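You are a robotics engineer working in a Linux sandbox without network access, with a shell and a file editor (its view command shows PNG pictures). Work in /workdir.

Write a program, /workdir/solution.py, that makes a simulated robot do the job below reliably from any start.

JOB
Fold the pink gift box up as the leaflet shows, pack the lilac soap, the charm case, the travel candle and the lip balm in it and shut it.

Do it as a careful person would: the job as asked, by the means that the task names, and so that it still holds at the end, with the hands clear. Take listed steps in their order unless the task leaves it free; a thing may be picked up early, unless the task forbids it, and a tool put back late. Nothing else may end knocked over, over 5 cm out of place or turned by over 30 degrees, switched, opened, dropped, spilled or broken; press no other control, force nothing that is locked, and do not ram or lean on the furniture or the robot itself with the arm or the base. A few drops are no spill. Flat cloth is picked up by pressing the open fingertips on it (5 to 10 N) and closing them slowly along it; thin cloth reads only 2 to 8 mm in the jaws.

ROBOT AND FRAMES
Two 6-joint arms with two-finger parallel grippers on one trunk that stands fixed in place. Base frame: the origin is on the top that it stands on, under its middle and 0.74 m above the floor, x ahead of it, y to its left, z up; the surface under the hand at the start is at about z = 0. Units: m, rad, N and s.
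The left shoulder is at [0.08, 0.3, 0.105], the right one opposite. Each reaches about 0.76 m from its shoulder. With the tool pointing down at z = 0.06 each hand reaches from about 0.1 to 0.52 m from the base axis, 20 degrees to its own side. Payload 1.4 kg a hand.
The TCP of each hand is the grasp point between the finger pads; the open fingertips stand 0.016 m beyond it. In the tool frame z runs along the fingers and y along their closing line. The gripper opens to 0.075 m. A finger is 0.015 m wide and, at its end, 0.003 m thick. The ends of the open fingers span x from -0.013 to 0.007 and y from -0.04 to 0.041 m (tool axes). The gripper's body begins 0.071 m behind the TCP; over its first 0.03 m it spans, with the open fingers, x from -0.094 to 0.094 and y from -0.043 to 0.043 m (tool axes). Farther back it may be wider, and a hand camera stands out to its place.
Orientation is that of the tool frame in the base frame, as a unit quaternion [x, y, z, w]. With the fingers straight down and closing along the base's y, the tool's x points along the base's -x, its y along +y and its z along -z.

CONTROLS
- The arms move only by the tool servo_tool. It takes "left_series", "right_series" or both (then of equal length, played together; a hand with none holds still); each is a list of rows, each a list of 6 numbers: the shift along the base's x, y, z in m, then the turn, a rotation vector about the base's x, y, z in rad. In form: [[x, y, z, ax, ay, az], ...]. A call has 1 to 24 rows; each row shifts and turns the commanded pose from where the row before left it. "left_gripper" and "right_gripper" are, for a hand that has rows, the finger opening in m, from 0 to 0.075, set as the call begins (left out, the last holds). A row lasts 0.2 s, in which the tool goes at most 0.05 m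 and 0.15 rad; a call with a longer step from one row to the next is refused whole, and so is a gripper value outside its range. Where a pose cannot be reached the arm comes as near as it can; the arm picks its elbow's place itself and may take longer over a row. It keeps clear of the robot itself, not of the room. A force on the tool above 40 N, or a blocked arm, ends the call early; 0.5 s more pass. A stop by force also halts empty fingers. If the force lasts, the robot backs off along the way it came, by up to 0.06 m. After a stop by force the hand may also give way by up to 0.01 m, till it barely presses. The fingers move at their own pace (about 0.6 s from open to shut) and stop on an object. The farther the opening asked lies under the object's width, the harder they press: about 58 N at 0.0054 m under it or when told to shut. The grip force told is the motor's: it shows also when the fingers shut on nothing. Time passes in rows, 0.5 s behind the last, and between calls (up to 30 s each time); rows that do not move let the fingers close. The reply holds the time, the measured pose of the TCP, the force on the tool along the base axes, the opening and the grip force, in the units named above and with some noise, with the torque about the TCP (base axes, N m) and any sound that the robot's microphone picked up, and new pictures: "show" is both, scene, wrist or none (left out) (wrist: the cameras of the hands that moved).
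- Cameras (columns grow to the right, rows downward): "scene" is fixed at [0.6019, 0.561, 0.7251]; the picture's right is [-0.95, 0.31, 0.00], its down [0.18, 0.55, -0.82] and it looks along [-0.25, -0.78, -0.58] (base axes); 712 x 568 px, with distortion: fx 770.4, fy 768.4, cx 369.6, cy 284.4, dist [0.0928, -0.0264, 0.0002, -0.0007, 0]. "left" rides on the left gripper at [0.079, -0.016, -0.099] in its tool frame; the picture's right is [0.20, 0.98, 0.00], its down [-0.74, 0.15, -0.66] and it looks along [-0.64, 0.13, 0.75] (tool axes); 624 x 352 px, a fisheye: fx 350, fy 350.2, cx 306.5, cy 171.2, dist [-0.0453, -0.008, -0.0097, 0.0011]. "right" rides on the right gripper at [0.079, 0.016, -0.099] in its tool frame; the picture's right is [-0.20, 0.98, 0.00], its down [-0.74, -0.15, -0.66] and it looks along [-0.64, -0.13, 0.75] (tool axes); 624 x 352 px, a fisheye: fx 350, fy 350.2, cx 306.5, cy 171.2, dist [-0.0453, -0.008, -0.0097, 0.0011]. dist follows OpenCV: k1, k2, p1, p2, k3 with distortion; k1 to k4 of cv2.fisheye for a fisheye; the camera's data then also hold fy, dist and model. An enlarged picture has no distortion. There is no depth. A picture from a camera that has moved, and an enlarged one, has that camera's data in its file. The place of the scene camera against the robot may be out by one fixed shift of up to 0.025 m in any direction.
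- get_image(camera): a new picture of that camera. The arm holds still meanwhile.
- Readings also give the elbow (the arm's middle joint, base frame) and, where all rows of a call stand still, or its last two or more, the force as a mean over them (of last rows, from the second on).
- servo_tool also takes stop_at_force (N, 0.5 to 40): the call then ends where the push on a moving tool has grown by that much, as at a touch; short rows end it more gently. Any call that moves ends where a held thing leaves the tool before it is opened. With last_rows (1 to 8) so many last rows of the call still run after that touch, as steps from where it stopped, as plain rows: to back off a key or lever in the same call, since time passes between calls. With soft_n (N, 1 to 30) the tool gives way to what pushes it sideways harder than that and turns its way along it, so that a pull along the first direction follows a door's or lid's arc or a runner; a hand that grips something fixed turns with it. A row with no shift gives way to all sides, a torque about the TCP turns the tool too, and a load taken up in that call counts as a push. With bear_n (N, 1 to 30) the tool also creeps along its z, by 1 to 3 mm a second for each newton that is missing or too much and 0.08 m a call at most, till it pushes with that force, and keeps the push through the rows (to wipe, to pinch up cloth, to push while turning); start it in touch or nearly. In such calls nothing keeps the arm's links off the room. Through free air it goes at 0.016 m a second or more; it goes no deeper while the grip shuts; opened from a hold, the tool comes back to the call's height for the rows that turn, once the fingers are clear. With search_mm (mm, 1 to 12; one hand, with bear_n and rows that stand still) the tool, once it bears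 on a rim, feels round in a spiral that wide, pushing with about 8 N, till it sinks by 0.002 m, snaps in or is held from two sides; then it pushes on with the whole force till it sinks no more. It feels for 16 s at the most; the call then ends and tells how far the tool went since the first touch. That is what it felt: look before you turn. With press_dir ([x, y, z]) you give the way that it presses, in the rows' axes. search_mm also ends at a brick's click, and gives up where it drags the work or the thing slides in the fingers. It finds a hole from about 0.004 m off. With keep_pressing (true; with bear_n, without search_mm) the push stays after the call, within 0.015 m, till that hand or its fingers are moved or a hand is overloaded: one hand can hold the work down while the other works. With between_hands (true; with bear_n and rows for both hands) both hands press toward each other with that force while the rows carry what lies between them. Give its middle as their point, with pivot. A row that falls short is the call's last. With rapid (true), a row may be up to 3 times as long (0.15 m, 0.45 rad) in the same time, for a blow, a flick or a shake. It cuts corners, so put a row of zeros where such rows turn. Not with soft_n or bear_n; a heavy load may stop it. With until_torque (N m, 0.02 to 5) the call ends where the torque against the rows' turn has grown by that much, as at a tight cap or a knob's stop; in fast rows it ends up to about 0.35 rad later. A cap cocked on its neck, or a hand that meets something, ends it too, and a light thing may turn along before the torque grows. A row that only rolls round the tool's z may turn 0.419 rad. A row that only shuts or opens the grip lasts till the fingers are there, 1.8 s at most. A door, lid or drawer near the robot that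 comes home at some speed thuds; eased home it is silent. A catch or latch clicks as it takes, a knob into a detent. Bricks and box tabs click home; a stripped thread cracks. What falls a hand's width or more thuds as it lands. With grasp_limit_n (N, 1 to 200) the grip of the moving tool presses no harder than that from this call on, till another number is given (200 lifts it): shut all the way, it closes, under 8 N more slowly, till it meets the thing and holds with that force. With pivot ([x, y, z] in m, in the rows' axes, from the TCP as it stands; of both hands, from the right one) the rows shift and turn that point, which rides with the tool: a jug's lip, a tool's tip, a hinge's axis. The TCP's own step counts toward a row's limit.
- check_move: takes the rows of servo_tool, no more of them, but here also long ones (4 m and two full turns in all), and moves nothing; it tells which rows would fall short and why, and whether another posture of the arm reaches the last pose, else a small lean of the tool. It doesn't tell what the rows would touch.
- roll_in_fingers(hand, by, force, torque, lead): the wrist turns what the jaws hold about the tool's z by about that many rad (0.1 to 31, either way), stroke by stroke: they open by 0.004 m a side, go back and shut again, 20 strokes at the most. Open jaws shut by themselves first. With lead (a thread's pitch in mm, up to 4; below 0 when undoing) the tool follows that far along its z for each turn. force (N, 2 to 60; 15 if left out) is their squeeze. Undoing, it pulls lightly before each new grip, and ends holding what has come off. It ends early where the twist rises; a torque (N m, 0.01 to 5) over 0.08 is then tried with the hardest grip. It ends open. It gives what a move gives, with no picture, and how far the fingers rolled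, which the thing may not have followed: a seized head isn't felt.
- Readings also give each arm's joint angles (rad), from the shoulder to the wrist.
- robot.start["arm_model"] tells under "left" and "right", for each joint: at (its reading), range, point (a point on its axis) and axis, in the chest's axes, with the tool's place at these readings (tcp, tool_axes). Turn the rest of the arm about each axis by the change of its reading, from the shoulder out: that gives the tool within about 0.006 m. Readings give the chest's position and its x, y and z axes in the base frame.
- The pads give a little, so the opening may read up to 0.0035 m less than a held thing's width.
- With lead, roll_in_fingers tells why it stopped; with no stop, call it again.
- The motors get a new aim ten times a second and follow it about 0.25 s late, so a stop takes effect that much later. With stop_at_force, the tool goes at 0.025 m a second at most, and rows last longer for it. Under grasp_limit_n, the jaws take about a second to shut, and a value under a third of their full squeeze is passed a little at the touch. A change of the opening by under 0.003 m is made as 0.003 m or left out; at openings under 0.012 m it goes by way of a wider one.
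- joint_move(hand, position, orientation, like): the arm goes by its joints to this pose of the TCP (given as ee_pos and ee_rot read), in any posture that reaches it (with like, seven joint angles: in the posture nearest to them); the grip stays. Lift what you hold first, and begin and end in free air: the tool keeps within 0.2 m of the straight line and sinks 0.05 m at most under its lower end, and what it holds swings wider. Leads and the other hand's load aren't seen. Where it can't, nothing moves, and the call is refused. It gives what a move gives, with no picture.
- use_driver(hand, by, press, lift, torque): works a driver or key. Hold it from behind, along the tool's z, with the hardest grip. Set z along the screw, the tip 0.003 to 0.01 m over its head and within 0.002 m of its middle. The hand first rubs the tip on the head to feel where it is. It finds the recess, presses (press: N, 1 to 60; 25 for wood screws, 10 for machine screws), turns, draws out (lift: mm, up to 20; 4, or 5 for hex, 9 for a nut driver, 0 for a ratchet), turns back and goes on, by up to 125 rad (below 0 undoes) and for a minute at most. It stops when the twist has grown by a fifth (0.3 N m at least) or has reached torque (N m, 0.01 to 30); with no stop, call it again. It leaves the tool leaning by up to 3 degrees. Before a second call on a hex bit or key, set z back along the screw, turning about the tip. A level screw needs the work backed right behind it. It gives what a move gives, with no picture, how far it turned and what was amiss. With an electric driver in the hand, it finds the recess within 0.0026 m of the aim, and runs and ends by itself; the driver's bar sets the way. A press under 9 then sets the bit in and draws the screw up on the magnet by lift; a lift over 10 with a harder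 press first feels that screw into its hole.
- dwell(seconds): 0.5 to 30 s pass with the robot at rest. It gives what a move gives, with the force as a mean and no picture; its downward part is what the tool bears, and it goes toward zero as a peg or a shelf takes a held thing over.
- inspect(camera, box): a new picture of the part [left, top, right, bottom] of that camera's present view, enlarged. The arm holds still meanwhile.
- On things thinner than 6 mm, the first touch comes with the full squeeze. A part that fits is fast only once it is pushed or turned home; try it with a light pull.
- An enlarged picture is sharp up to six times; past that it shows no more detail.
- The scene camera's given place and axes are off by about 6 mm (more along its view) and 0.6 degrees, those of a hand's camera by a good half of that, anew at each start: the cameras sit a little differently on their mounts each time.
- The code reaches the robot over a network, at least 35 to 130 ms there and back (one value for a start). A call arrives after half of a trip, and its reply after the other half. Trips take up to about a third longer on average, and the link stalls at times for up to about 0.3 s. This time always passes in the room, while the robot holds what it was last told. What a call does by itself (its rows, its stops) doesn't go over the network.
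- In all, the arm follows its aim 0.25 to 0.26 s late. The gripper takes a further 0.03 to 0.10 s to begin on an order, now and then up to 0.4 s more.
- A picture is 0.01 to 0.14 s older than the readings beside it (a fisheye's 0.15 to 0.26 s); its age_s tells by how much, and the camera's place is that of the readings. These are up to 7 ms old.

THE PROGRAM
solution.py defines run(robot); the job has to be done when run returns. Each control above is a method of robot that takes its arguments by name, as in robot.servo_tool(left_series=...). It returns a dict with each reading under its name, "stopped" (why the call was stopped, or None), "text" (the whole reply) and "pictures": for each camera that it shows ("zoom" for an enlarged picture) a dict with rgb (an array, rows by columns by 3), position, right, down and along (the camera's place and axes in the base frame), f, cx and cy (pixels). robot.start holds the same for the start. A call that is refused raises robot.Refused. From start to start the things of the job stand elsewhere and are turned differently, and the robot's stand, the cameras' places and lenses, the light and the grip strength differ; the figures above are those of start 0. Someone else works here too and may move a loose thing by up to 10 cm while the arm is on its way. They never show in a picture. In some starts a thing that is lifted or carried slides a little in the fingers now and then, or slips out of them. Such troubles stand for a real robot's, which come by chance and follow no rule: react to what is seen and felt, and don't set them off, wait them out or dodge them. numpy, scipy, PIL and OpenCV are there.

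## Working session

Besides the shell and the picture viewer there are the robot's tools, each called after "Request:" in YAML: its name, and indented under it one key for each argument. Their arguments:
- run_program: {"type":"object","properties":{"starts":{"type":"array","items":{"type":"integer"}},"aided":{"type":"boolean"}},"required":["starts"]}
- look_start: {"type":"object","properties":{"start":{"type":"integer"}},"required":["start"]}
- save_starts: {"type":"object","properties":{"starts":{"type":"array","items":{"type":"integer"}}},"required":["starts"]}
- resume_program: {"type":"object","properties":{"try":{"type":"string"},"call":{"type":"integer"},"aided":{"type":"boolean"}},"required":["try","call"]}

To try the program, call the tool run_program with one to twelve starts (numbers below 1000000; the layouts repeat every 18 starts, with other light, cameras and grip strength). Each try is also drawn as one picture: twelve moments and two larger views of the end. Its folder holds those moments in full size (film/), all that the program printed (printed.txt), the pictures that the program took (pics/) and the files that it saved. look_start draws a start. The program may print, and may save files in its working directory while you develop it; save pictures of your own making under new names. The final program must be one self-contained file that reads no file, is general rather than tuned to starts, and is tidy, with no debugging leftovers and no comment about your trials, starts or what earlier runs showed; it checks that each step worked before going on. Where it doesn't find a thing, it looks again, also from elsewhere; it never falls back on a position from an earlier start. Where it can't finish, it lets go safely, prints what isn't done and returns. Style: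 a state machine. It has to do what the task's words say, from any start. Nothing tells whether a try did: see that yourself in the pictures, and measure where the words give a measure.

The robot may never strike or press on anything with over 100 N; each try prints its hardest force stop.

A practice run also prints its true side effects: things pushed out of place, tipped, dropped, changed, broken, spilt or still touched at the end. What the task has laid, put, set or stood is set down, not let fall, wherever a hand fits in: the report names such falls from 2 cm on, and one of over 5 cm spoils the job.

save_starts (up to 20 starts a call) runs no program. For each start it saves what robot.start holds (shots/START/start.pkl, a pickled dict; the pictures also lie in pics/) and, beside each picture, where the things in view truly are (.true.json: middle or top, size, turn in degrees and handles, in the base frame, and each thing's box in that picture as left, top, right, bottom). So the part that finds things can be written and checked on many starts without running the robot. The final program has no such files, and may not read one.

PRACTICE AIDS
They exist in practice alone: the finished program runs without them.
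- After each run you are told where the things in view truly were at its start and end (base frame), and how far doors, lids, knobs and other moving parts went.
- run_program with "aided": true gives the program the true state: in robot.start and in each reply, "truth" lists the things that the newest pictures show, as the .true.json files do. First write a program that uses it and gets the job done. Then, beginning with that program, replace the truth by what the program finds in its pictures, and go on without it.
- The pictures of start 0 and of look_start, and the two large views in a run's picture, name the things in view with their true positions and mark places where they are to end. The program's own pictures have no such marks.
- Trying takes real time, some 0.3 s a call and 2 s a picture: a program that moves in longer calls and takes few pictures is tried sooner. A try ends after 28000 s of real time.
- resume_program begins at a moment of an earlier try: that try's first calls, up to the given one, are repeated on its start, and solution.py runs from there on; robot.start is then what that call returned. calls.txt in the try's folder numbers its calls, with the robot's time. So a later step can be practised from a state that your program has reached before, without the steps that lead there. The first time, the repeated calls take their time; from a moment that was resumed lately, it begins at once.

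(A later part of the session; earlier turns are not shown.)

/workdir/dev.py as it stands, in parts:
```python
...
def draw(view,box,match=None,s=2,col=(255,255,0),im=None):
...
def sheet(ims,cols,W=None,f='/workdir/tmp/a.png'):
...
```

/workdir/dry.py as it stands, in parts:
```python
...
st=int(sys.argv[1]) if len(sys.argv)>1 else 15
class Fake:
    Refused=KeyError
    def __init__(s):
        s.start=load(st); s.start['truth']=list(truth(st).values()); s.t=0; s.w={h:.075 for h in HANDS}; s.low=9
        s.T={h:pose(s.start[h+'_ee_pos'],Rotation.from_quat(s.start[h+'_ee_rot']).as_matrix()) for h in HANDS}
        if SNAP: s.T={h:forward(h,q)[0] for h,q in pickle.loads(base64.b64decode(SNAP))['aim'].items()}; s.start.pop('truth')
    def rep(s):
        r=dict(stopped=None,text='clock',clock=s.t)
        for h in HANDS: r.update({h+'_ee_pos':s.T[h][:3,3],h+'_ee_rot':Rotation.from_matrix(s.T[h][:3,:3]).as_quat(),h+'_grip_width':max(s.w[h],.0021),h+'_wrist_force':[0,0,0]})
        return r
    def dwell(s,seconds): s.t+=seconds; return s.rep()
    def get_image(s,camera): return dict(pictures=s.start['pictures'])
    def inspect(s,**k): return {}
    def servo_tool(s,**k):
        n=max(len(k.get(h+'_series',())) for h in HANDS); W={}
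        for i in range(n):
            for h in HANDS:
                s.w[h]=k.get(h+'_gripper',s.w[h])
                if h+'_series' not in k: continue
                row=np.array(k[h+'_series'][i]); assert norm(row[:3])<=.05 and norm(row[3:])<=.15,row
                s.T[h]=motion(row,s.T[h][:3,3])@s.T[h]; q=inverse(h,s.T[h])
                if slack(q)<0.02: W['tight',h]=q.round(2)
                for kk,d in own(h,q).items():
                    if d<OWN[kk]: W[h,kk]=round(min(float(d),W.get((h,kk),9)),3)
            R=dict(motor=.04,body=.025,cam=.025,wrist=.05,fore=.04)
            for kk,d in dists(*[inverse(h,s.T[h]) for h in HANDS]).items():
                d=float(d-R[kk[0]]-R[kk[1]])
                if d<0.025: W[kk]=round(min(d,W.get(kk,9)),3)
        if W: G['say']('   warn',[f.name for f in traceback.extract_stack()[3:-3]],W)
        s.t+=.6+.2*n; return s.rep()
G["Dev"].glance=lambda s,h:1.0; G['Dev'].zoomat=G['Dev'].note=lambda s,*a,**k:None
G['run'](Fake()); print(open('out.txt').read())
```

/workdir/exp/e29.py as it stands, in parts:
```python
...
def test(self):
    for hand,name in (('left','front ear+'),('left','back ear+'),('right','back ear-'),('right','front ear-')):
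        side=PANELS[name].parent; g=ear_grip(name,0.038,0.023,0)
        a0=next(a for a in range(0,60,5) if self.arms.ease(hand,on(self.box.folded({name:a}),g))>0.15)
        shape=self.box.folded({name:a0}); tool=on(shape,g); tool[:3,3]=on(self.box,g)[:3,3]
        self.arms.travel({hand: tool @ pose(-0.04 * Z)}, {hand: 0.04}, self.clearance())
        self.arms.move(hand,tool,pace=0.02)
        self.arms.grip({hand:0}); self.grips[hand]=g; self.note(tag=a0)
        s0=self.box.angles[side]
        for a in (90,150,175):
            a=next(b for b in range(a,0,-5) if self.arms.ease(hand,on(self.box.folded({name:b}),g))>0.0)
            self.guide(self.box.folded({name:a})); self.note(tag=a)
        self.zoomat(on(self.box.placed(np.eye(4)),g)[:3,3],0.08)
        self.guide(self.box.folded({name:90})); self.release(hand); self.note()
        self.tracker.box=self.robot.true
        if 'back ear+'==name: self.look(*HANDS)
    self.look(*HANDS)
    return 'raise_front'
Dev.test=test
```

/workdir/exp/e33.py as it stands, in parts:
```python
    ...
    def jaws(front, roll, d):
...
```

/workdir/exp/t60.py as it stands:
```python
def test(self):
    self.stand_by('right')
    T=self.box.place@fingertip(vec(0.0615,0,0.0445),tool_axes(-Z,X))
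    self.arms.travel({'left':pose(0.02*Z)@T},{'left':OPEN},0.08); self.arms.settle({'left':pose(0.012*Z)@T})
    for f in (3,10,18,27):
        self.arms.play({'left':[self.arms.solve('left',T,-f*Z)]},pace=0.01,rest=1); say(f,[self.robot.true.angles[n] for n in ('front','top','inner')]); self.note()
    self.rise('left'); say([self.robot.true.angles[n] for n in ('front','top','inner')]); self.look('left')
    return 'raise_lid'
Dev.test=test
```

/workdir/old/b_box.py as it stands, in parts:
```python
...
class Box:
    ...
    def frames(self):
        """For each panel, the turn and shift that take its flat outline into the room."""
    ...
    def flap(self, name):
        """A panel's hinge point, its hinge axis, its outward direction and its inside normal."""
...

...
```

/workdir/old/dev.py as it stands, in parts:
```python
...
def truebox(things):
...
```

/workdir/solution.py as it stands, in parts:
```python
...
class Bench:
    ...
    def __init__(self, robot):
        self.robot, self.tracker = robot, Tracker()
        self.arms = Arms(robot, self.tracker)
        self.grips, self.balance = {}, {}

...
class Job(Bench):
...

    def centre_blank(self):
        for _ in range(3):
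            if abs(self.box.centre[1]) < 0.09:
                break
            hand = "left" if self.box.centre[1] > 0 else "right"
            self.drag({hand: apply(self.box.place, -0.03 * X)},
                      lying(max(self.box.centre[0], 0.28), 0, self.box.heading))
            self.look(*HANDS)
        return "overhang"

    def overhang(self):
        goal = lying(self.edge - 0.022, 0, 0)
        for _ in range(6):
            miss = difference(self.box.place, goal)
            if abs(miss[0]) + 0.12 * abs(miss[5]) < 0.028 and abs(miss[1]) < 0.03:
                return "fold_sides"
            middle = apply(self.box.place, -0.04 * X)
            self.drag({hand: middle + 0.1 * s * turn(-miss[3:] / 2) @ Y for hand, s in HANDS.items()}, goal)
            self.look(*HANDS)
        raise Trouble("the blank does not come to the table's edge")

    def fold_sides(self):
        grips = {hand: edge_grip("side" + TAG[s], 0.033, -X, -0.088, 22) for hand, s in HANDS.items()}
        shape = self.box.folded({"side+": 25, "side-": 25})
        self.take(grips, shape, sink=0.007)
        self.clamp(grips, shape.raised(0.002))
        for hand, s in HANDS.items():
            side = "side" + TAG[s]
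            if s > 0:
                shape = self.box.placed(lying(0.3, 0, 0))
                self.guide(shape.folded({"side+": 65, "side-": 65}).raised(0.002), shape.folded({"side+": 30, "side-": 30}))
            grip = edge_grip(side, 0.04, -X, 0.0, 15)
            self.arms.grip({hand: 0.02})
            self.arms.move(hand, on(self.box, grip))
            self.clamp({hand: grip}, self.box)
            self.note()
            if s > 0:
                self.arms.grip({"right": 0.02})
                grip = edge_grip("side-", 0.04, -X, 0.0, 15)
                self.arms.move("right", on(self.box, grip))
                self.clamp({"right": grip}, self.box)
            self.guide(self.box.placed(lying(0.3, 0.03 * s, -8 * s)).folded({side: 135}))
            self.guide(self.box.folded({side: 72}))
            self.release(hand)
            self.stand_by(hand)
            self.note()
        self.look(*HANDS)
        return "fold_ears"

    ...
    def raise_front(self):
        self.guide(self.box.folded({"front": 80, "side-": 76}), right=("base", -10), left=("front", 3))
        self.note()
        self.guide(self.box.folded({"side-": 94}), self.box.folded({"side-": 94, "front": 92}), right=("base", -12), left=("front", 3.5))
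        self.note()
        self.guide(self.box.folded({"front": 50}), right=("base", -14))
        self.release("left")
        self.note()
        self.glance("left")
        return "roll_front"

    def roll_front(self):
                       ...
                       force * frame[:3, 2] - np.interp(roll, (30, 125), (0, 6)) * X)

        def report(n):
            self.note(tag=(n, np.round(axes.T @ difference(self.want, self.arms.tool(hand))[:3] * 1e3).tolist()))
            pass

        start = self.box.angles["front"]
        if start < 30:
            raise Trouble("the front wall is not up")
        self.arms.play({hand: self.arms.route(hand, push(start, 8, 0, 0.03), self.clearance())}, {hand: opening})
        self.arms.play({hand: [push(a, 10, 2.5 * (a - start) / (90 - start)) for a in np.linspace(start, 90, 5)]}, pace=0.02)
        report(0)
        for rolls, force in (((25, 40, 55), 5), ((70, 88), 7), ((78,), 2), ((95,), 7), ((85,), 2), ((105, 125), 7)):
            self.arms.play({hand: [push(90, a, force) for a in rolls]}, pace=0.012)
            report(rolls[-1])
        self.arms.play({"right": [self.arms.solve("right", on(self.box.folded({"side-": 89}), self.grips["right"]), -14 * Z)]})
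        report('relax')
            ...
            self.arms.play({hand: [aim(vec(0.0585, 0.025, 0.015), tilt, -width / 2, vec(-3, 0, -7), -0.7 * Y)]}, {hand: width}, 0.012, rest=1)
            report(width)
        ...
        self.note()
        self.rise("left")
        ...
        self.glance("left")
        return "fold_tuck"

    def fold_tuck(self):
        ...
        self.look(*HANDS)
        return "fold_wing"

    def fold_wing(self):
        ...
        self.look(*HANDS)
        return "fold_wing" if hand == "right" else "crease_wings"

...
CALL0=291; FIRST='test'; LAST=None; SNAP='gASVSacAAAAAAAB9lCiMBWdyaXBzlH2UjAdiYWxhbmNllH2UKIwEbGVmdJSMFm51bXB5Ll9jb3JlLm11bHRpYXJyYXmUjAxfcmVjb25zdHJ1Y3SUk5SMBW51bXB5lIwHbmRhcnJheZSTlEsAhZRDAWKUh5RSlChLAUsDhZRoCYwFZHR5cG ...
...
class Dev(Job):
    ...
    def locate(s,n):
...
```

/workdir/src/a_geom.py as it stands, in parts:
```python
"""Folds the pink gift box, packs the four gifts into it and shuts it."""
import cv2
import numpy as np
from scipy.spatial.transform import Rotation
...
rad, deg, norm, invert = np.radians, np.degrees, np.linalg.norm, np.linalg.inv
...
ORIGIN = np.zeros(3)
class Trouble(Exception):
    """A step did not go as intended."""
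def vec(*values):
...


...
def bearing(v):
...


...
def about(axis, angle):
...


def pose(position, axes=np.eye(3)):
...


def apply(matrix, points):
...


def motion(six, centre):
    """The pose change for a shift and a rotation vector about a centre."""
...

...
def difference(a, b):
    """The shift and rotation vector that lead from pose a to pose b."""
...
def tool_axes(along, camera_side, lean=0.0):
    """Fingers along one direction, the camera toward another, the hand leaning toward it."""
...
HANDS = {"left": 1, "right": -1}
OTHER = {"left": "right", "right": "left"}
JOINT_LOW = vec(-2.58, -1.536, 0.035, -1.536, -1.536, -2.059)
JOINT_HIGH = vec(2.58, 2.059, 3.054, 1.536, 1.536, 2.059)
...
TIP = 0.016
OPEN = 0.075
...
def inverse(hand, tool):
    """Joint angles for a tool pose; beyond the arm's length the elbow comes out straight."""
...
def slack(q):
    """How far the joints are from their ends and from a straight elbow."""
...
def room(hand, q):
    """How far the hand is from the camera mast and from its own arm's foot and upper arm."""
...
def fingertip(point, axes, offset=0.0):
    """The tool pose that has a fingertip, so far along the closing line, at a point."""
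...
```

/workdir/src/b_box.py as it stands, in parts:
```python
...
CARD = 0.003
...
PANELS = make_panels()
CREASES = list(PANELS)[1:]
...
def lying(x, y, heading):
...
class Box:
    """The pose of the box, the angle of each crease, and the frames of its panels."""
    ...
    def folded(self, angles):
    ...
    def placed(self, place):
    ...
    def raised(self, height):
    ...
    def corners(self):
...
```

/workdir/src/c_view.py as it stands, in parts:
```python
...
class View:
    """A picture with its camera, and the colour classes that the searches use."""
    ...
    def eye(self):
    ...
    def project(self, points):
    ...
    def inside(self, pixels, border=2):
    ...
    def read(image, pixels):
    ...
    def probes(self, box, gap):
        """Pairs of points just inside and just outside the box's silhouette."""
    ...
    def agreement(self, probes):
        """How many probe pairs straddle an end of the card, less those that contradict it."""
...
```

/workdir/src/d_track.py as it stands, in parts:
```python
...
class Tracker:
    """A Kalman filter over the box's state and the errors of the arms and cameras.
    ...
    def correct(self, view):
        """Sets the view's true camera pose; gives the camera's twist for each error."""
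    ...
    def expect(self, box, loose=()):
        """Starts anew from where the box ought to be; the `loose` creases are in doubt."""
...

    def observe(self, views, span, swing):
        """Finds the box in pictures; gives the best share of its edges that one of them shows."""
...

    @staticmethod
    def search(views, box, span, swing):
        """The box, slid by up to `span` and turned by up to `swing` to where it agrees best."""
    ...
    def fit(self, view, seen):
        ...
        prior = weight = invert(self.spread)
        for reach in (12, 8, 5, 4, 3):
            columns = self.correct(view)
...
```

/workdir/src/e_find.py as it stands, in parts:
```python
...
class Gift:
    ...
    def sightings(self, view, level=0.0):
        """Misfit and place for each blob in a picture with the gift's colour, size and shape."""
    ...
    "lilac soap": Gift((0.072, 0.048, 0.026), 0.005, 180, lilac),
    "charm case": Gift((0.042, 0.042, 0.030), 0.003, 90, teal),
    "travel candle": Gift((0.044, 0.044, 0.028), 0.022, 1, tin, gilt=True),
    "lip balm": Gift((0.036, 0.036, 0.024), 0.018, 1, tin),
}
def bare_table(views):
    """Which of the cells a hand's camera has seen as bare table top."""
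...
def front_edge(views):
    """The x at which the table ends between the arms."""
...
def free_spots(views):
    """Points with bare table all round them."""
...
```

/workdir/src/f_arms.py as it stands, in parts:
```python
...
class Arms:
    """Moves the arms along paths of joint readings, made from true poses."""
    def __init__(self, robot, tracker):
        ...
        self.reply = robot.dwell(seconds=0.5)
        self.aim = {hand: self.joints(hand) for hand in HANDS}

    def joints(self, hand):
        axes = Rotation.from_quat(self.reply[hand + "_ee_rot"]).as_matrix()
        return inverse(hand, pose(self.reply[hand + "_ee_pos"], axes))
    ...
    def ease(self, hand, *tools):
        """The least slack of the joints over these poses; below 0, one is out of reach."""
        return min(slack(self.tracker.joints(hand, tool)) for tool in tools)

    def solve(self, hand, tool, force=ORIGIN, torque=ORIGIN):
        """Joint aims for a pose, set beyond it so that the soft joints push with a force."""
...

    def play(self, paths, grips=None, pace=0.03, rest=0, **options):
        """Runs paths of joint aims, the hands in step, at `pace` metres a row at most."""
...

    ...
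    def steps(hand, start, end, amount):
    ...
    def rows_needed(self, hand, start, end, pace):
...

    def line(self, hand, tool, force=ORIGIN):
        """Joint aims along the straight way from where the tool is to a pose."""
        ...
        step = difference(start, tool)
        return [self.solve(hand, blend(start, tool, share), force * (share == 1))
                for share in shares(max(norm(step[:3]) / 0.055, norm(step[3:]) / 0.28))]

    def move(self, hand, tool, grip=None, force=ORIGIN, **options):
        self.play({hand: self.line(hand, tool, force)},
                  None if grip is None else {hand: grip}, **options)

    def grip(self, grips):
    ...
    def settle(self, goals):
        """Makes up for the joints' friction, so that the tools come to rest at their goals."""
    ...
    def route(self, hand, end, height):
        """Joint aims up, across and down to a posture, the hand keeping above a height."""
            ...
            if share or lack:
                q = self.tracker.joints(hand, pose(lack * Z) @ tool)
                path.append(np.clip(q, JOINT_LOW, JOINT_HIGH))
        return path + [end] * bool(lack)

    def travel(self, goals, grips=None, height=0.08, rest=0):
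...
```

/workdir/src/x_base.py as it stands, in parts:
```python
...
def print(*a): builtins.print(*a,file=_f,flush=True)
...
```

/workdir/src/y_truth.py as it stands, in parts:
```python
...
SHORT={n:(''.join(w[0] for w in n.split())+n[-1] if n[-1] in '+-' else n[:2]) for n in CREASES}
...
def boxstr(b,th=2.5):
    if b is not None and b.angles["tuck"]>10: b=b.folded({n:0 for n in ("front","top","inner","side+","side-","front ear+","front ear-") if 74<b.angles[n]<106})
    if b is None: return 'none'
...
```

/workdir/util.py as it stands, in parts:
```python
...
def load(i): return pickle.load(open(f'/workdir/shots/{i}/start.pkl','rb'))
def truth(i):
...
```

```bash
cd /workdir && cat > tmp/t5.py <<'E'
exec(open('/workdir/dev.py').read())
from util import load,truth
ims=[]
for i in range(18):
  for c in ('scene','left','right'):
    v=View(c,load(i)['pictures'][c]); T=truebox(truth(i).values()); P=v.probes(T,0.025); px=v.project(P); ok=v.inside(px).all(0)
    if c=='scene':
        R=v.read(v.red,px[:,ok]);B=v.read(v.blue,px[:,ok]); print(i,v.balance.round(2),'card %.2f %.2f table %.2f %.2f'%(np.median(R[0]),np.median(B[0]),np.median(R[1]),np.median(B[1])))
    if i in(16,2,15):
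        a=np.ascontiguousarray(v.lens['rgb'][:,:,::-1]); a[v.card>0,2]=255; a[v.table,1]=200; ims.append(a)
sheet(ims,5,380)
E
python3 tmp/t5.py
```

```text
0 [1.   1.   1.04] card 0.34 0.04 table -0.07 -0.15
1 [0.99 1.   1.05] card 0.33 0.04 table -0.04 -0.14
2 [0.95 1.   1.09] card 0.32 0.04 table 0.02 -0.08
3 [1.02 1.   1.04] card 0.33 0.04 table -0.07 -0.15
4 [1.01 1.   1.04] card 0.33 0.04 table -0.07 -0.15
5 [1.05 1.   1.01] card 0.33 0.05 table -0.07 -0.15
6 [1.05 1.   1.02] card 0.34 0.04 table -0.05 -0.15
7 [1.01 1.   1.1 ] card 0.34 0.05 table -0.07 -0.15
8 [1.04 1.   0.96] card 0.32 0.04 table -0.05 -0.14
9 [1.   1.   1.01] card 0.32 0.04 table -0.06 -0.13
10 [1.02 1.   1.04] card 0.33 0.06 table -0.06 -0.14
11 [1.06 1.   1.  ] card 0.33 0.03 table -0.07 -0.15
12 [0.98 1.   1.05] card 0.34 0.04 table -0.07 -0.14
13 [1.02 1.   1.03] card 0.32 0.04 table -0.07 -0.14
14 [1.01 1.   1.06] card 0.34 0.05 table -0.07 -0.15
15 [1.   1.   1.01] card 0.33 0.04 table -0.07 -0.15
16 [0.98 1.   1.07] card 0.33 0.05 table 0.07 -0.14
17 [0.96 1.   1.08] card 0.34 0.06 table -0.07 -0.14
```

View /workdir/tmp/a.png

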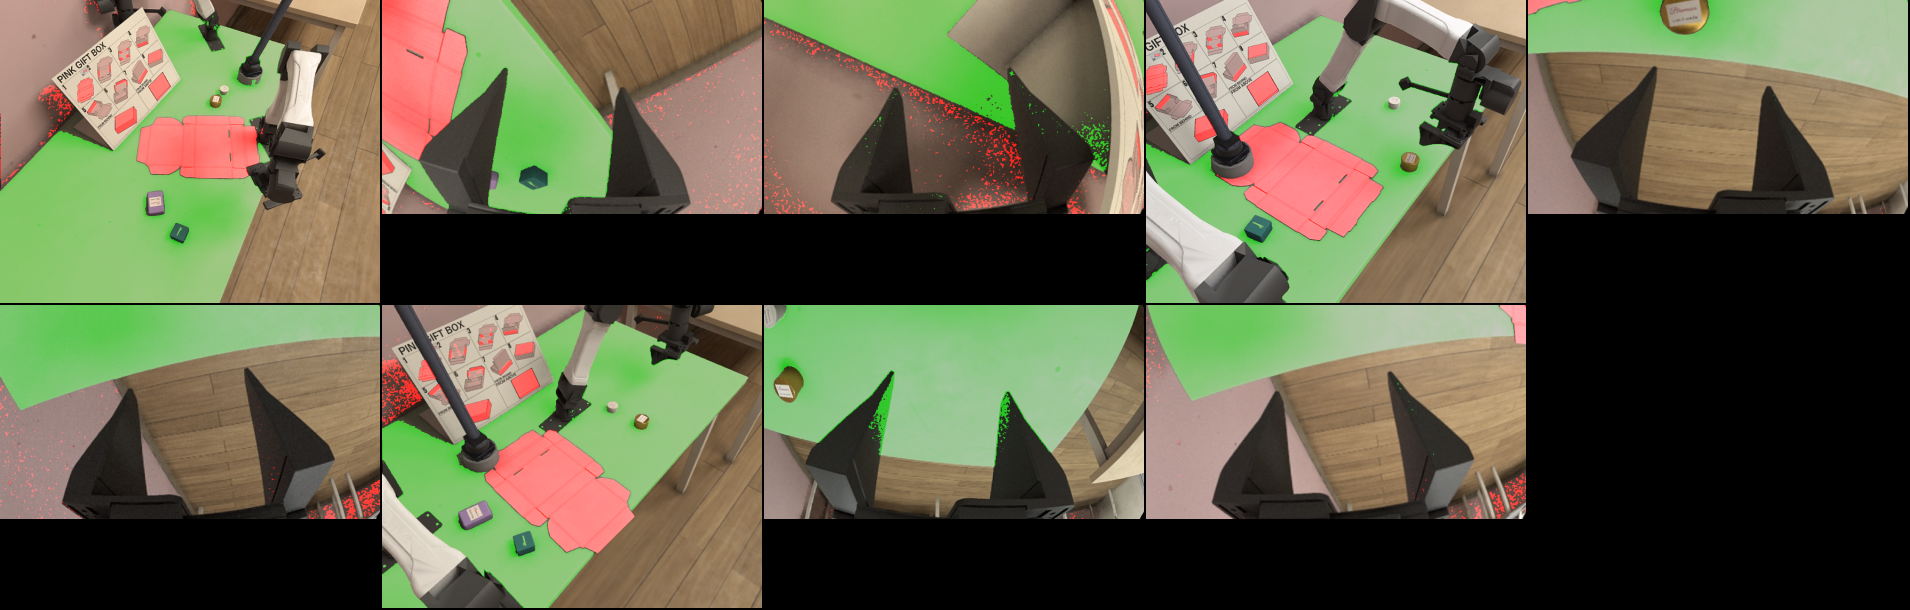

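```bash
cd /workdir && cat > tmp/t5.py <<'E'
exec(open('/workdir/dev.py').read())
from util import load,truth
ims=[]
for i in (16,2):
    v=View('scene',load(i)['pictures']['scene']); T=truebox(truth(i).values()); print(boxstr(T)); b=Tracker.search([v],T,0.1,20); print(boxstr(b),[v.agreement(v.probes(b,g)) for g in (.018,.009,.004)]); ims.append(draw(v,b,s=1))
sheet(ims,2)
for i in range(18): print(i,[(np.array(t['size'])*1e3).round().astype(int).tolist()[:2] for n,t in truth(i).items() if n in('pink gift box','lilac soap','pink gift box lid','pink gift box front wall','travel candle')])
E
python3 tmp/t5.py
```

```text
(178,80,2) h176 
(156,94,2) h176  [np.float64(163.4), np.float64(37.59999999999999), np.float64(-7.200000000000004)]
(262,269,2) h160 
(262,233,2) h160  [np.float64(214.6), np.float64(202.1), np.float64(77.3)]Traceback (most recent call last):
  File "/workdir/tmp/t5.py", line 7, in <module>
    for i in range(18): print(i,[(np.array(t['size'])*1e3).round().astype(int).tolist()[:2] for n,t in truth(i).items() if n in('pink gift box','lilac soap','pink gift box lid','pink gift box front wall','travel candle')])
                                           ~^^^^^^^^
KeyError: 'size'
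```

View /workdir/tmp/a.png

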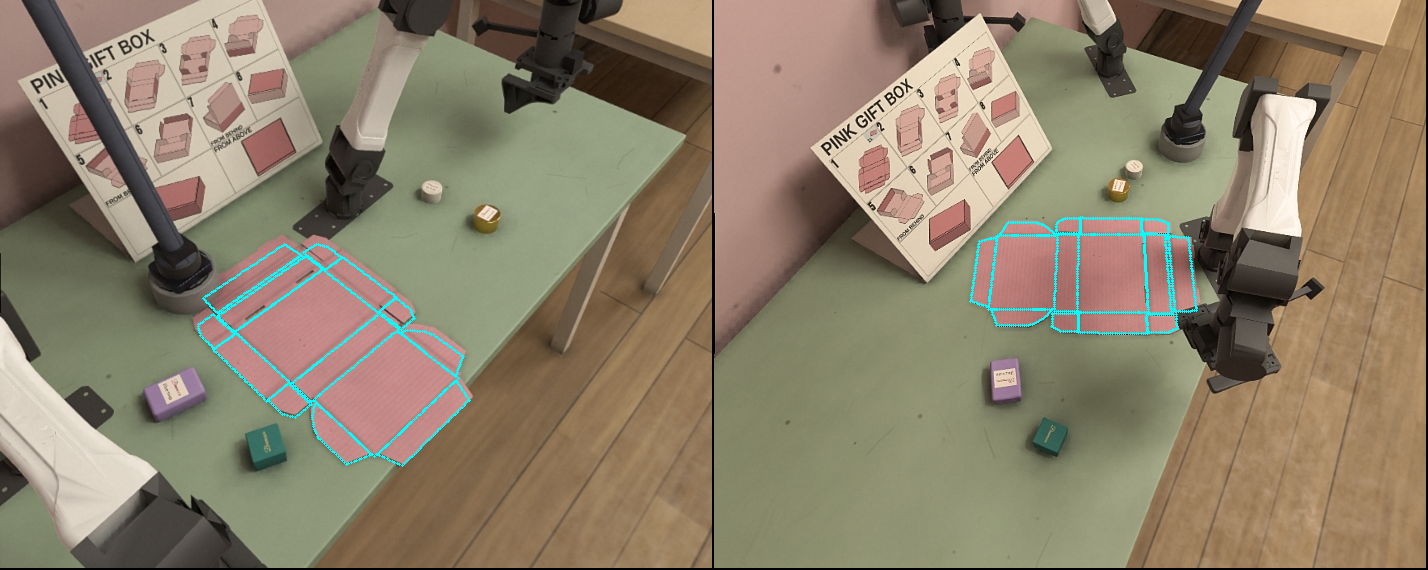

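```bash
cd /workdir && python3 - <<'E'
p='/workdir/src/d_track.py'; s=open(p).read()
s=s.replace('in (12, 8, 5, 4, 3):','in (18, 12, 8, 5, 4, 3):')
s=s.replace('''    def observe(self, views, span, swing):''','''    def locate(self, views):
        """Looks for the box all over the table."""
        boxes = [self.search(views, self.box.placed(lying(0.25, 0, heading)), 0.42, 45)
                 for heading in (0, 90, 180, 270)]
        self.expect(max(boxes, key=lambda box: sum(view.agreement(view.probes(box, 0.014))
                                                   for view in views)))

    def observe(self, views, span, swing):''')
open(p,'w').write(s)

p='/workdir/src/f_arms.py'; s=open(p).read()
s=s.replace('''        self.aim = {hand: self.joints(hand) for hand in HANDS}

    def joints''','''        self.aim = {hand: self.joints(hand) for hand in HANDS}
        self.clicks = 0

    def joints''')
s=s.replace('''        """The least slack of the joints over these poses; below 0, one is out of reach."""
        return min(slack(self.tracker.joints(hand, tool)) for tool in tools)
''','''        """How freely the arm takes the worst of these poses; below 0, it cannot."""
        postures = [self.tracker.joints(hand, tool) for tool in tools]
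        least = min(slack(q) for q in postures)
        return least if least < 0 else min(least, *(8 * room(hand, q) for q in postures))
''')
a=s.index('    def play('); b=s.index('    @staticmethod')
s=s[:a]+'''    def play(self, paths, grips=None, pace=0.03, rest=0, may_slip=False):
        """Runs paths of joint aims, the hands in step, at `pace` metres a row at most.

        With `may_slip`, the move goes on to its end when card leaves the jaws.
        """
        rows = {hand: [] for hand in paths}
        for i in range(max(len(path) for path in paths.values())):
            legs = {hand: (self.aim[hand], path[min(i, len(path) - 1)])
                    for hand, path in paths.items()}
            amount = max(self.rows_needed(hand, *leg, pace) for hand, leg in legs.items())
            for hand, (start, end) in legs.items():
                rows[hand] += self.steps(hand, start, end, amount).tolist()
                self.aim[hand] = end
        orders = {hand + "_gripper": float(width) for hand, width in (grips or {}).items()}
        rows = {hand + "_series": part + [[0.0] * 6] * rest for hand, part in rows.items()}
        for i in range(0, max(len(part) for part in rows.values()), 24):
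            self.reply = self.robot.servo_tool(
                **{key: part[i:i + 24] for key, part in rows.items()}, **orders)
            self.clicks += (self.reply.get("heard") or "").count("click")
            orders = {}
            if self.reply["stopped"] or "out of reach" in self.reply["text"]:
                ends = {hand: [q] for hand, q in self.aim.items()}
                self.aim = {hand: self.joints(hand) for hand in HANDS}
                reason = self.reply["stopped"] or "an arm fell short of its path"
                if may_slip and "left the tool" in reason:
                    return self.play(ends, grips, pace, rest)
                raise Trouble(reason)

''' + s[b:]
s=s.replace('''    def line(self, hand, tool, force=ORIGIN):''','''    def line(self, hand, tool):''').replace(', force * (share == 1))',')')
s=s.replace('''    def move(self, hand, tool, grip=None, force=ORIGIN, **options):
        self.play({hand: self.line(hand, tool, force)},
                  None if grip is None else {hand: grip}, **options)
''','''    def move(self, hand, tool, grip=None, pace=0.02, rest=0):
        self.play({hand: self.line(hand, tool)}, None if grip is None else {hand: grip}, pace, rest)
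''')
open(p,'w').write(s)
E
cat > src/g_bench.py <<'E'
# ---------------------------------------------------------------- handling the box

HIGH_UP = vec(0, -0.35, 1.55, 1.45, -0.7, -1.57)
LOOKOUT = vec(-0.2, -0.03, 1.85, 1.15, -1.03, -1.7)
STAND_BY = vec(-0.05, 0.1, 1.65, 1.2, 0, 0)


def mirrored(hand, posture):
    return posture * vec(HANDS[hand], 1, 1, 1, HANDS[hand], HANDS[hand])


def edge_grip(name, radius, camera_side, offset, lean):
    """A grip across a flap's free edge: the flap, and the tool's pose on the flat blank."""
    panel = PANELS[name]
    return name, pose(panel.hinge + radius * panel.outward + offset * camera_side,
                      tool_axes(-panel.outward, camera_side, lean))


def front_grip(camera_side):
    """A grip from above on the locked front wall."""
    return "base", fingertip(vec(0.0634, 0, 0.016), tool_axes(-Z, camera_side, 15))


def on(box, grip):
    return box.frames[grip[0]] @ grip[1]


def near(a, b, distance, angle):
    step = difference(a, b)
    return norm(step[:3]) < distance and norm(step[3:]) < rad(angle)


class Bench:
    """Looking at the box, holding it down, gripping its flaps and moving them."""

    def __init__(self, robot):
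        self.robot, self.tracker = robot, Tracker()
        self.arms = Arms(robot, self.tracker)
        self.grips, self.balance = {}, {}

    @property
    def box(self):
        return self.tracker.box

    def picture(self, camera):
        joints = self.arms.joints(camera) if camera in HANDS else None
        view = View(camera, self.robot.get_image(camera=camera)["pictures"][camera], joints,
                    self.balance.get(camera))
        self.balance[camera] = view.balance
        self.tracker.correct(view)
        return view

    def glance(self, *hands, span=0.02, swing=6):
        """Fits the box to pictures from where the hands are; gives the pictures."""
        views = [self.picture(hand) for hand in hands]
        if self.tracker.observe(views, span, swing) < 0.25 and len(views) > 1:
            self.tracker.locate(views + [self.picture("scene")])
            if self.tracker.observe(views, span, swing) < 0.25:
                raise Trouble("the box is not to be seen")
        return views

    def look(self):
        self.pose_arms(HANDS, LOOKOUT)
        return self.glance(*HANDS, span=0.12, swing=40)

    def clearance(self):
        return max(0.06, self.box.corners()[:, 2].max() + 0.025)

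    def pose_arms(self, hands, posture):
        """Takes arms to a posture; one that reaches over to the other side goes first."""
        over = [hand for hand in hands if HANDS[hand] * self.arms.tool(hand)[1, 3] < 0.04]
        for group in (over, [hand for hand in hands if hand not in over]):
            paths = {hand: self.arms.route(hand, mirrored(hand, posture), self.clearance())
                     for hand in group if norm(self.arms.aim[hand] - mirrored(hand, posture)) > 0}
            if paths:
                self.arms.play(paths, dict.fromkeys(paths, OPEN), 0.048, rest=1)

    def make_way(self, hand):
        """Takes the other hand, if it is idle, out of this one's way."""
        if OTHER[hand] not in self.grips:
            self.pose_arms([OTHER[hand]], STAND_BY)

    def rise(self, *hands, height=0.05):
        """Takes the load off the hands and lifts them straight up."""
        tools = {hand: self.arms.tool(hand) for hand in hands}
        self.arms.play({hand: [self.arms.nearest(hand, pose(share * height * Z) @ tool)
                               for share in (0, 0.5, 1)] for hand, tool in tools.items()})

    def drag(self, spots, place, force=6.0):
        """Slides the blank to a place under shut fingers that press on it."""
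        def pressing(hand, point):
            along = about(X, -12 * HANDS[hand]) @ -Z
            return fingertip(point, tool_axes(along, about(Z, -15 * HANDS[hand]) @ -X, 10))

        stages, paths = self.box.stages(self.box.placed(place)), {}
        for hand, spot in spots.items():
            points = [apply(box.place @ invert(self.box.place), spot) for box in stages]
            paths[hand] = [self.arms.solve(hand, pressing(hand, spot))] + [
                self.arms.solve(hand, pressing(hand, end),
                                force * (0.55 * (end - start) / (norm(end - start) + 1e-3) - Z))
                for start, end in zip([spot, spot] + points, [spot] + points)]
        self.arms.travel({hand: pressing(hand, spot + 0.02 * Z) for hand, spot in spots.items()},
                         dict.fromkeys(spots, 0), self.clearance())
        self.tracker.expect(stages[-1])
        self.arms.play(paths, pace=0.018)
        self.rise(*spots, height=0.03)

    def slide_on(self, grips, shape, run_in=0.04, sink=0.0):
        """Slides open jaws over the edges of low flaps, as they lie in `shape`."""
        tools = {hand: pose(-sink * Z) @ on(shape, grip) for hand, grip in grips.items()}
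        ready = {hand: pose(run_in * shape.place[:3, :3] @ PANELS[grips[hand][0]].outward) @ tool
                 for hand, tool in tools.items()}
        self.arms.travel(ready, dict.fromkeys(grips, 0.044), self.clearance())
        self.arms.settle(ready)
        self.arms.play({hand: self.arms.line(hand, tool) for hand, tool in tools.items()},
                       pace=0.02)

    def take(self, hand, grip, opening=0.04, shape=None):
        """Grips a raised flap, coming along the fingers; the jaws turn it as it is in `shape`."""
        shape = shape or self.box
        tool = pose(on(self.box, grip)[:3, 3], on(shape, grip)[:3, :3])
        self.make_way(hand)
        self.arms.travel({hand: tool @ pose(-0.045 * Z)}, {hand: opening}, self.clearance())
        self.arms.settle({hand: tool @ pose(-0.045 * Z)})
        self.arms.move(hand, tool)
        self.clamp({hand: grip}, shape)

    def clamp(self, grips, shape):
        """Shuts the jaws on flaps, and checks that there is card between them."""
        self.grips.update(grips)
        self.arms.play({hand: [self.arms.solve(hand, on(shape, grip))]
                        for hand, grip in grips.items()}, dict.fromkeys(grips, 0), rest=2)
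        self.check_grips()
        self.tracker.expect(shape)

    def check_grips(self):
        for hand, (name, _) in self.grips.items():
            if not 0.001 < self.arms.width(hand) < 0.014:
                raise Trouble(f"the {hand} hand does not hold the {name} panel")

    def guide(self, *goals, **loads):
        """Takes the box through these states by the flaps that the hands hold.

        A hand's load is a panel and a force along that panel's normal.
        """
        stages = [box for start, goal in zip((self.box, *goals), goals)
                  for box in start.stages(goal)]
        paths = {}
        for hand, grip in self.grips.items():
            name, force = loads.get(hand, ("base", 0))
            paths[hand] = [self.arms.solve(hand, on(box, grip), force * box.frames[name][:3, 2])
                           for box in stages]
        self.arms.play(paths)
        self.tracker.expect(goals[-1])
        self.check_grips()

    def release(self, hand, opening=0.04):
        """Takes the load off the jaws, opens them and draws them off the flap."""
        self.grips.pop(hand, None)
        self.arms.play({hand: [self.arms.joints(hand)]}, may_slip=True)
        self.arms.grip({hand: opening})
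        tool = self.arms.tool(hand)
        self.arms.play({hand: [self.arms.nearest(hand, tool @ pose(-way * Z))
                               for way in (0.02, 0.04)]})

    def shift_box(self, place, grips):
        """Moves the box as far toward a place as the best of these wall grips allows."""
        stages = [self.box] + self.box.stages(self.box.placed(place))

        def merit(choice):
            hand, grip = choice
            hover = self.arms.ease(hand, on(self.box, grip) @ pose(-0.06 * Z))
            ease = np.minimum.accumulate([min(hover, self.arms.ease(hand, on(box, grip)))
                                          for box in stages])
            return np.sum(ease > 0.12), np.sum(np.maximum(ease, 0))

        hand, grip = max(((hand, grip) for hand in HANDS for grip in grips), key=merit)
        count = merit((hand, grip))[0]
        if count < 2:
            raise Trouble("no hand can move the box")
        self.take(hand, grip, 0.024)
        self.guide(self.box.raised(0.002), stages[count - 1].raised(0.002), stages[count - 1])
        self.arms.settle({hand: on(self.box, grip)})
        self.release(hand, 0.024)
        self.look()


E
python3 - <<'E'
p='/workdir/src/f_arms.py'; s=open(p).read()
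s=s.replace('''    def solve(self''','''    def nearest(self, hand, tool):
        return np.clip(self.tracker.joints(hand, tool), JOINT_LOW, JOINT_HIGH)

    def solve(self''')
s=s.replace('''                q = self.tracker.joints(hand, pose(lack * Z) @ tool)
                path.append(np.clip(q, JOINT_LOW, JOINT_HIGH))
''','''                path.append(self.nearest(hand, pose(lack * Z) @ tool))
''')
open(p,'w').write(s)
E
cat > src/gg_gifts.py <<'E'
# ---------------------------------------------------------------- handling the gifts

WORK_WIDTH = 0.45


def grasp(place, lean):
    """The tool pose that grips a gift standing at a place."""
    return place @ fingertip(vec(-0.0001 * lean, 0, 0.008), tool_axes(-Z, X, lean))


def above(tool):
    return pose(0.055 * Z) @ tool


def turned(place, period):
    """The places that look the same when a thing's outline repeats every `period` degrees."""
    return [place @ pose(ORIGIN, about(Z, a)) for a in range(0, 360, max(period, 30))]


class Packer(Bench):
    """Finding the gifts and carrying them."""

    def __init__(self, robot):
        super().__init__(robot)
        self.gifts, self.spots, self.load = {}, [], None

    def scan(self, views):
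        """Adds pictures from high up, outward for as long as the table goes on."""
        for hand, s in HANDS.items():
            for swing, y in ((0, 0), (0.65, 0.33), (1.3, 0.5), (1.85, 0.7)):
                beyond = bare_table([view for view in views if view.name == hand])
                if swing and not beyond[:, s * CELLS[0, :, 1] > y].any():
                    break
                self.pose_arms([hand], HIGH_UP + vec(swing, 0, 0, 0, 0, 0))
                views += self.glance(hand, span=0.05)
        return views

    def note_gifts(self, views, names):
        """Takes the most trustworthy sighting of each gift."""
        for view in views:
            self.tracker.correct(view)
        for name in names:
            found = [(misfit + 0.12 * norm(place[:2, 3] - view.eye[:2]), place)
                     for view in views for misfit, place in GIFTS[name].sightings(view)]
            self.gifts.pop(name, None)
            if found:
                self.gifts[name] = min(found, key=lambda f: f[0])[1]

    def easiest(self, hand, places, lean):
        """The ease of the easiest grasp at these places, and its place."""
        return max(((self.arms.ease(hand, grasp(place, lean), above(grasp(place, lean))), place)
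                    for place in places), key=lambda option: option[0])

    def plan(self, name, targets, hands=HANDS):
        """The easiest way to take a gift to one of the targets: ease, hand, lean, from, to."""
        plans = []
        for hand in hands:
            for lean in (12, 0, 26, 40):
                first, source = self.easiest(hand, turned(self.gifts[name], GIFTS[name].period), lean)
                second, target = self.easiest(hand, targets, lean)
                merit = min(first, second, 0.25) + 0.01 * first - 0.001 * abs(lean - 12)
                plans.append((merit, hand, lean, source, target))
        return max(plans, key=lambda plan: plan[0])

    def sight(self, hand, name, place, tolerance):
        """Where the hand's camera sees a gift that ought to be near a place, or None."""
        found = [seen for _, seen in sorted(GIFTS[name].sightings(self.picture(hand), place[2, 3]),
                                            key=lambda sighting: sighting[0])
                 if norm(seen[:3, 3] - place[:3, 3]) < tolerance]
        if not found:
            return None
        spin = bearing(found[0][:, 0]) - bearing(place[:, 0])
        period = GIFTS[name].period
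        return found[0] @ pose(ORIGIN, about(Z, -period * round(spin / period)))

    def hover(self, name, targets):
        """Brings a hand over a gift, looking again until the gift is right under it."""
        for _ in range(4):
            merit, hand, lean, source, target = self.plan(name, targets)
            if merit < 0:
                raise Trouble(f"the {name} is out of reach")
            self.make_way(hand)
            self.arms.travel({hand: above(grasp(source, lean))}, {hand: OPEN}, self.clearance(), 1)
            seen = self.sight(hand, name, source, 0.13)
            if seen is None:
                break
            self.gifts[name] = seen
            if near(seen, source, 0.022, 15):
                return hand, lean, seen, target
        del self.gifts[name]
        raise Trouble(f"the {name} is not where it was seen")

    def carry(self, name, targets):
        """Picks a gift up and sets it down at one of the targets."""
        hand, lean, source, target = self.hover(name, targets)
        start, end = grasp(source, lean), grasp(target, lean)
        self.arms.move(hand, pose(0.03 * Z) @ start)
        self.arms.move(hand, start)
        self.arms.settle({hand: start})
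        self.arms.grip({hand: 0})
        self.load = name, hand, start
        self.check_load()
        self.arms.travel({hand: above(end)}, height=self.clearance() + 0.005, rest=1)
        self.check_load()
        held = self.arms.tool(hand) @ invert(start) @ source
        seen = self.sight(hand, name, held, 0.02)
        if seen is not None:
            end = pose(-apply(invert(held), seen[:3, 3])[0] * target[:3, 0]) @ end
        self.arms.settle({hand: above(end)})
        self.gifts[name] = target
        self.set_down(hand, end)

    def check_load(self):
        name, hand, _ = self.load
        if abs(self.arms.width(hand) - GIFTS[name].width) > 0.007:
            raise Trouble(f"the {name} is not held square")

    def set_down(self, hand, tool):
        self.arms.play({hand: self.arms.line(hand, tool) + [self.arms.solve(hand, tool, -1.5 * Z)]},
                       pace=0.015)
        self.arms.grip({hand: min(OPEN, self.arms.width(hand) + 0.009)})
        self.load = None
        self.rise(hand)


E
cat > src/h_job.py <<'E'
# ---------------------------------------------------------------- the job

CALIBRATION = [vec(-0.45, 0.4, 1.55, 1.2, -0.5, -1.2), vec(0.2, 0.1, 2.25, 1.3, -1.25, -1.65),
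               vec(0.15, -0.2, 2.4, 1.1, -1.2, -0.45), vec(-1, -0.05, 1.95, 1.2, 0.05, 1.8),
               vec(-0.9, 0.2, 1.7, 1.2, 0.35, 0.6)]
SIDES = {"left": "side+", "right": "side-"}
WINGS = {"right": "wing+", "left": "wing-"}
SIDE_GRIPS = [edge_grip(name, 0.033, s * X, 0, 15) for name in SIDES.values() for s in (1, -1)]
WALL_GRIPS = SIDE_GRIPS + [front_grip(Y), front_grip(-Y)]

# Each ear's hand, and how far it is overbent. The ear of the side that no hand holds while the
# front is rolled is bent less, so that it springs against the front wall.
EARS = {"back ear+": ("left", 175), "front ear+": ("left", 135),
        "back ear-": ("right", 175), "front ear-": ("right", 175)}

# Each gift's place in the box: x, y and heading.
SLOTS = {"lilac soap": (-0.005, 0.05, 0), "charm case": (0.014, -0.055, 90),
         "travel candle": (-0.038, -0.01, 0), "lip balm": (0.016, -0.004, 90)}


def springs_to(angle):
    """The angle at which a crease comes to rest after it has been bent so far."""
    return 0.533 * (angle - 9) + 2


class Job(Packer):
    """The states. Each looks whether its work is done, does one piece of it if not, and
    gives the name of the state that comes next."""

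    def __init__(self, robot):
        super().__init__(robot)
        self.edge, self.packed = None, []

    def survey(self):
        self.pose_arms(HANDS, HIGH_UP * vec(1, 1, 1, 1, 0, 0))
        self.pose_arms(HANDS, HIGH_UP)
        views = [self.picture("scene")]
        self.tracker.locate(views)
        self.tracker.observe(views, 0.03, 8)
        self.note_gifts(self.scan(views), GIFTS)
        self.spots = free_spots(views[1:])
        self.edge = front_edge(views[1:])
        return "clear_table"

    def clear_table(self):
        for name, place in self.gifts.items():
            if abs(place[1, 3]) < WORK_WIDTH:
                self.park(name)
                return "clear_table"
        return "centre_blank"

    def park(self, name):
        """Carries a gift out of the work area, or toward the hand that can."""
        others = [place[:3, 3] for other, place in self.gifts.items() if other != name]
        spots = [spot for spot in self.spots if all(norm(spot - other) > 0.1 for other in others)]
        aside = [spot for spot in spots if abs(spot[1]) > WORK_WIDTH + 0.02]
        aside.sort(key=lambda spot: norm((spot[0] - 0.22, abs(spot[1]) - 0.55))
                   + 0.1 * norm(spot - self.gifts[name][:3, 3]))
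        for spot in aside[:12] + [self.box.centre + CARD / 2 * Z]:
            targets = turned(pose(spot), 45)
            if self.plan(name, targets)[0] > 0.05:
                return self.carry(name, targets)
        raise Trouble(f"there is no place to put the {name} aside")

    def centre_blank(self):
        middle = apply(self.box.place, -0.045 * X)
        if abs(middle[1]) < 0.09:
            return "calibrate"
        hand = "left" if middle[1] > 0 else "right"
        spot = middle + max(0.0, 0.24 - middle[0]) * X
        self.make_way(hand)
        self.drag({hand: spot}, pose(vec(0.26 - spot[0], -1.1 * spot[1], 0)) @ self.box.place)
        self.look()
        return "centre_blank"

    def calibrate(self):
        """Learns the arms' errors from pictures of the blank in several postures."""
        views = self.look()
        for hand in HANDS:
            self.make_way(hand)
            for posture in CALIBRATION:
                self.pose_arms([hand], posture)
                self.glance(hand)
        for view in views:
            self.tracker.correct(view)
        self.edge = front_edge(views)
        return "overhang"

    def overhang(self):
        """Slides the blank until its front ears stand out over the table's edge."""
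        goal = lying(self.edge - 0.022, 0, 0)
        miss = difference(self.box.place, goal)
        if abs(miss[0]) + 0.12 * abs(miss[5]) < 0.024 and abs(miss[1]) < 0.03:
            return "lift_sides"
        swing = np.clip(deg(miss[5]), -60, 60)
        if abs(swing) > 35:
            goal = lying(0.25, 0, self.box.heading + swing) @ pose(0.04 * X)
        middle = apply(self.box.place, -0.04 * X)
        self.drag({hand: middle + 0.1 * s * about(Z, -swing / 2) @ Y
                   for hand, s in HANDS.items()}, goal)
        self.look()
        return "overhang"

    def lift_sides(self):
        """Bends the side walls by their front ears, far enough to be gripped themselves."""
        flat = {hand: name for hand, name in SIDES.items() if self.box.angles[name] < 25}
        if not flat:
            return "fold_side"
        if not near(self.box.place, lying(self.edge - 0.022, 0, 0), 0.04, 12):
            return "overhang"
        grips = {hand: edge_grip(name, 0.033, -X, -0.088, 22) for hand, name in flat.items()}

        def bent(box, angle):
            return box.folded(dict.fromkeys(flat.values(), angle))

        if len(flat) == 1:
            self.make_way(*flat)
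        self.slide_on(grips, bent(self.box, 25), sink=0.007)
        self.clamp(grips, bent(self.box, 25).raised(0.002))
        home = self.box.placed(lying(0.3, 0, 0))
        self.guide(bent(home, 45).raised(0.002), bent(home, 84), bent(home, springs_to(84)))
        for hand in flat:
            self.release(hand, 0.03)
        self.tracker.expect(self.box, flat.values())
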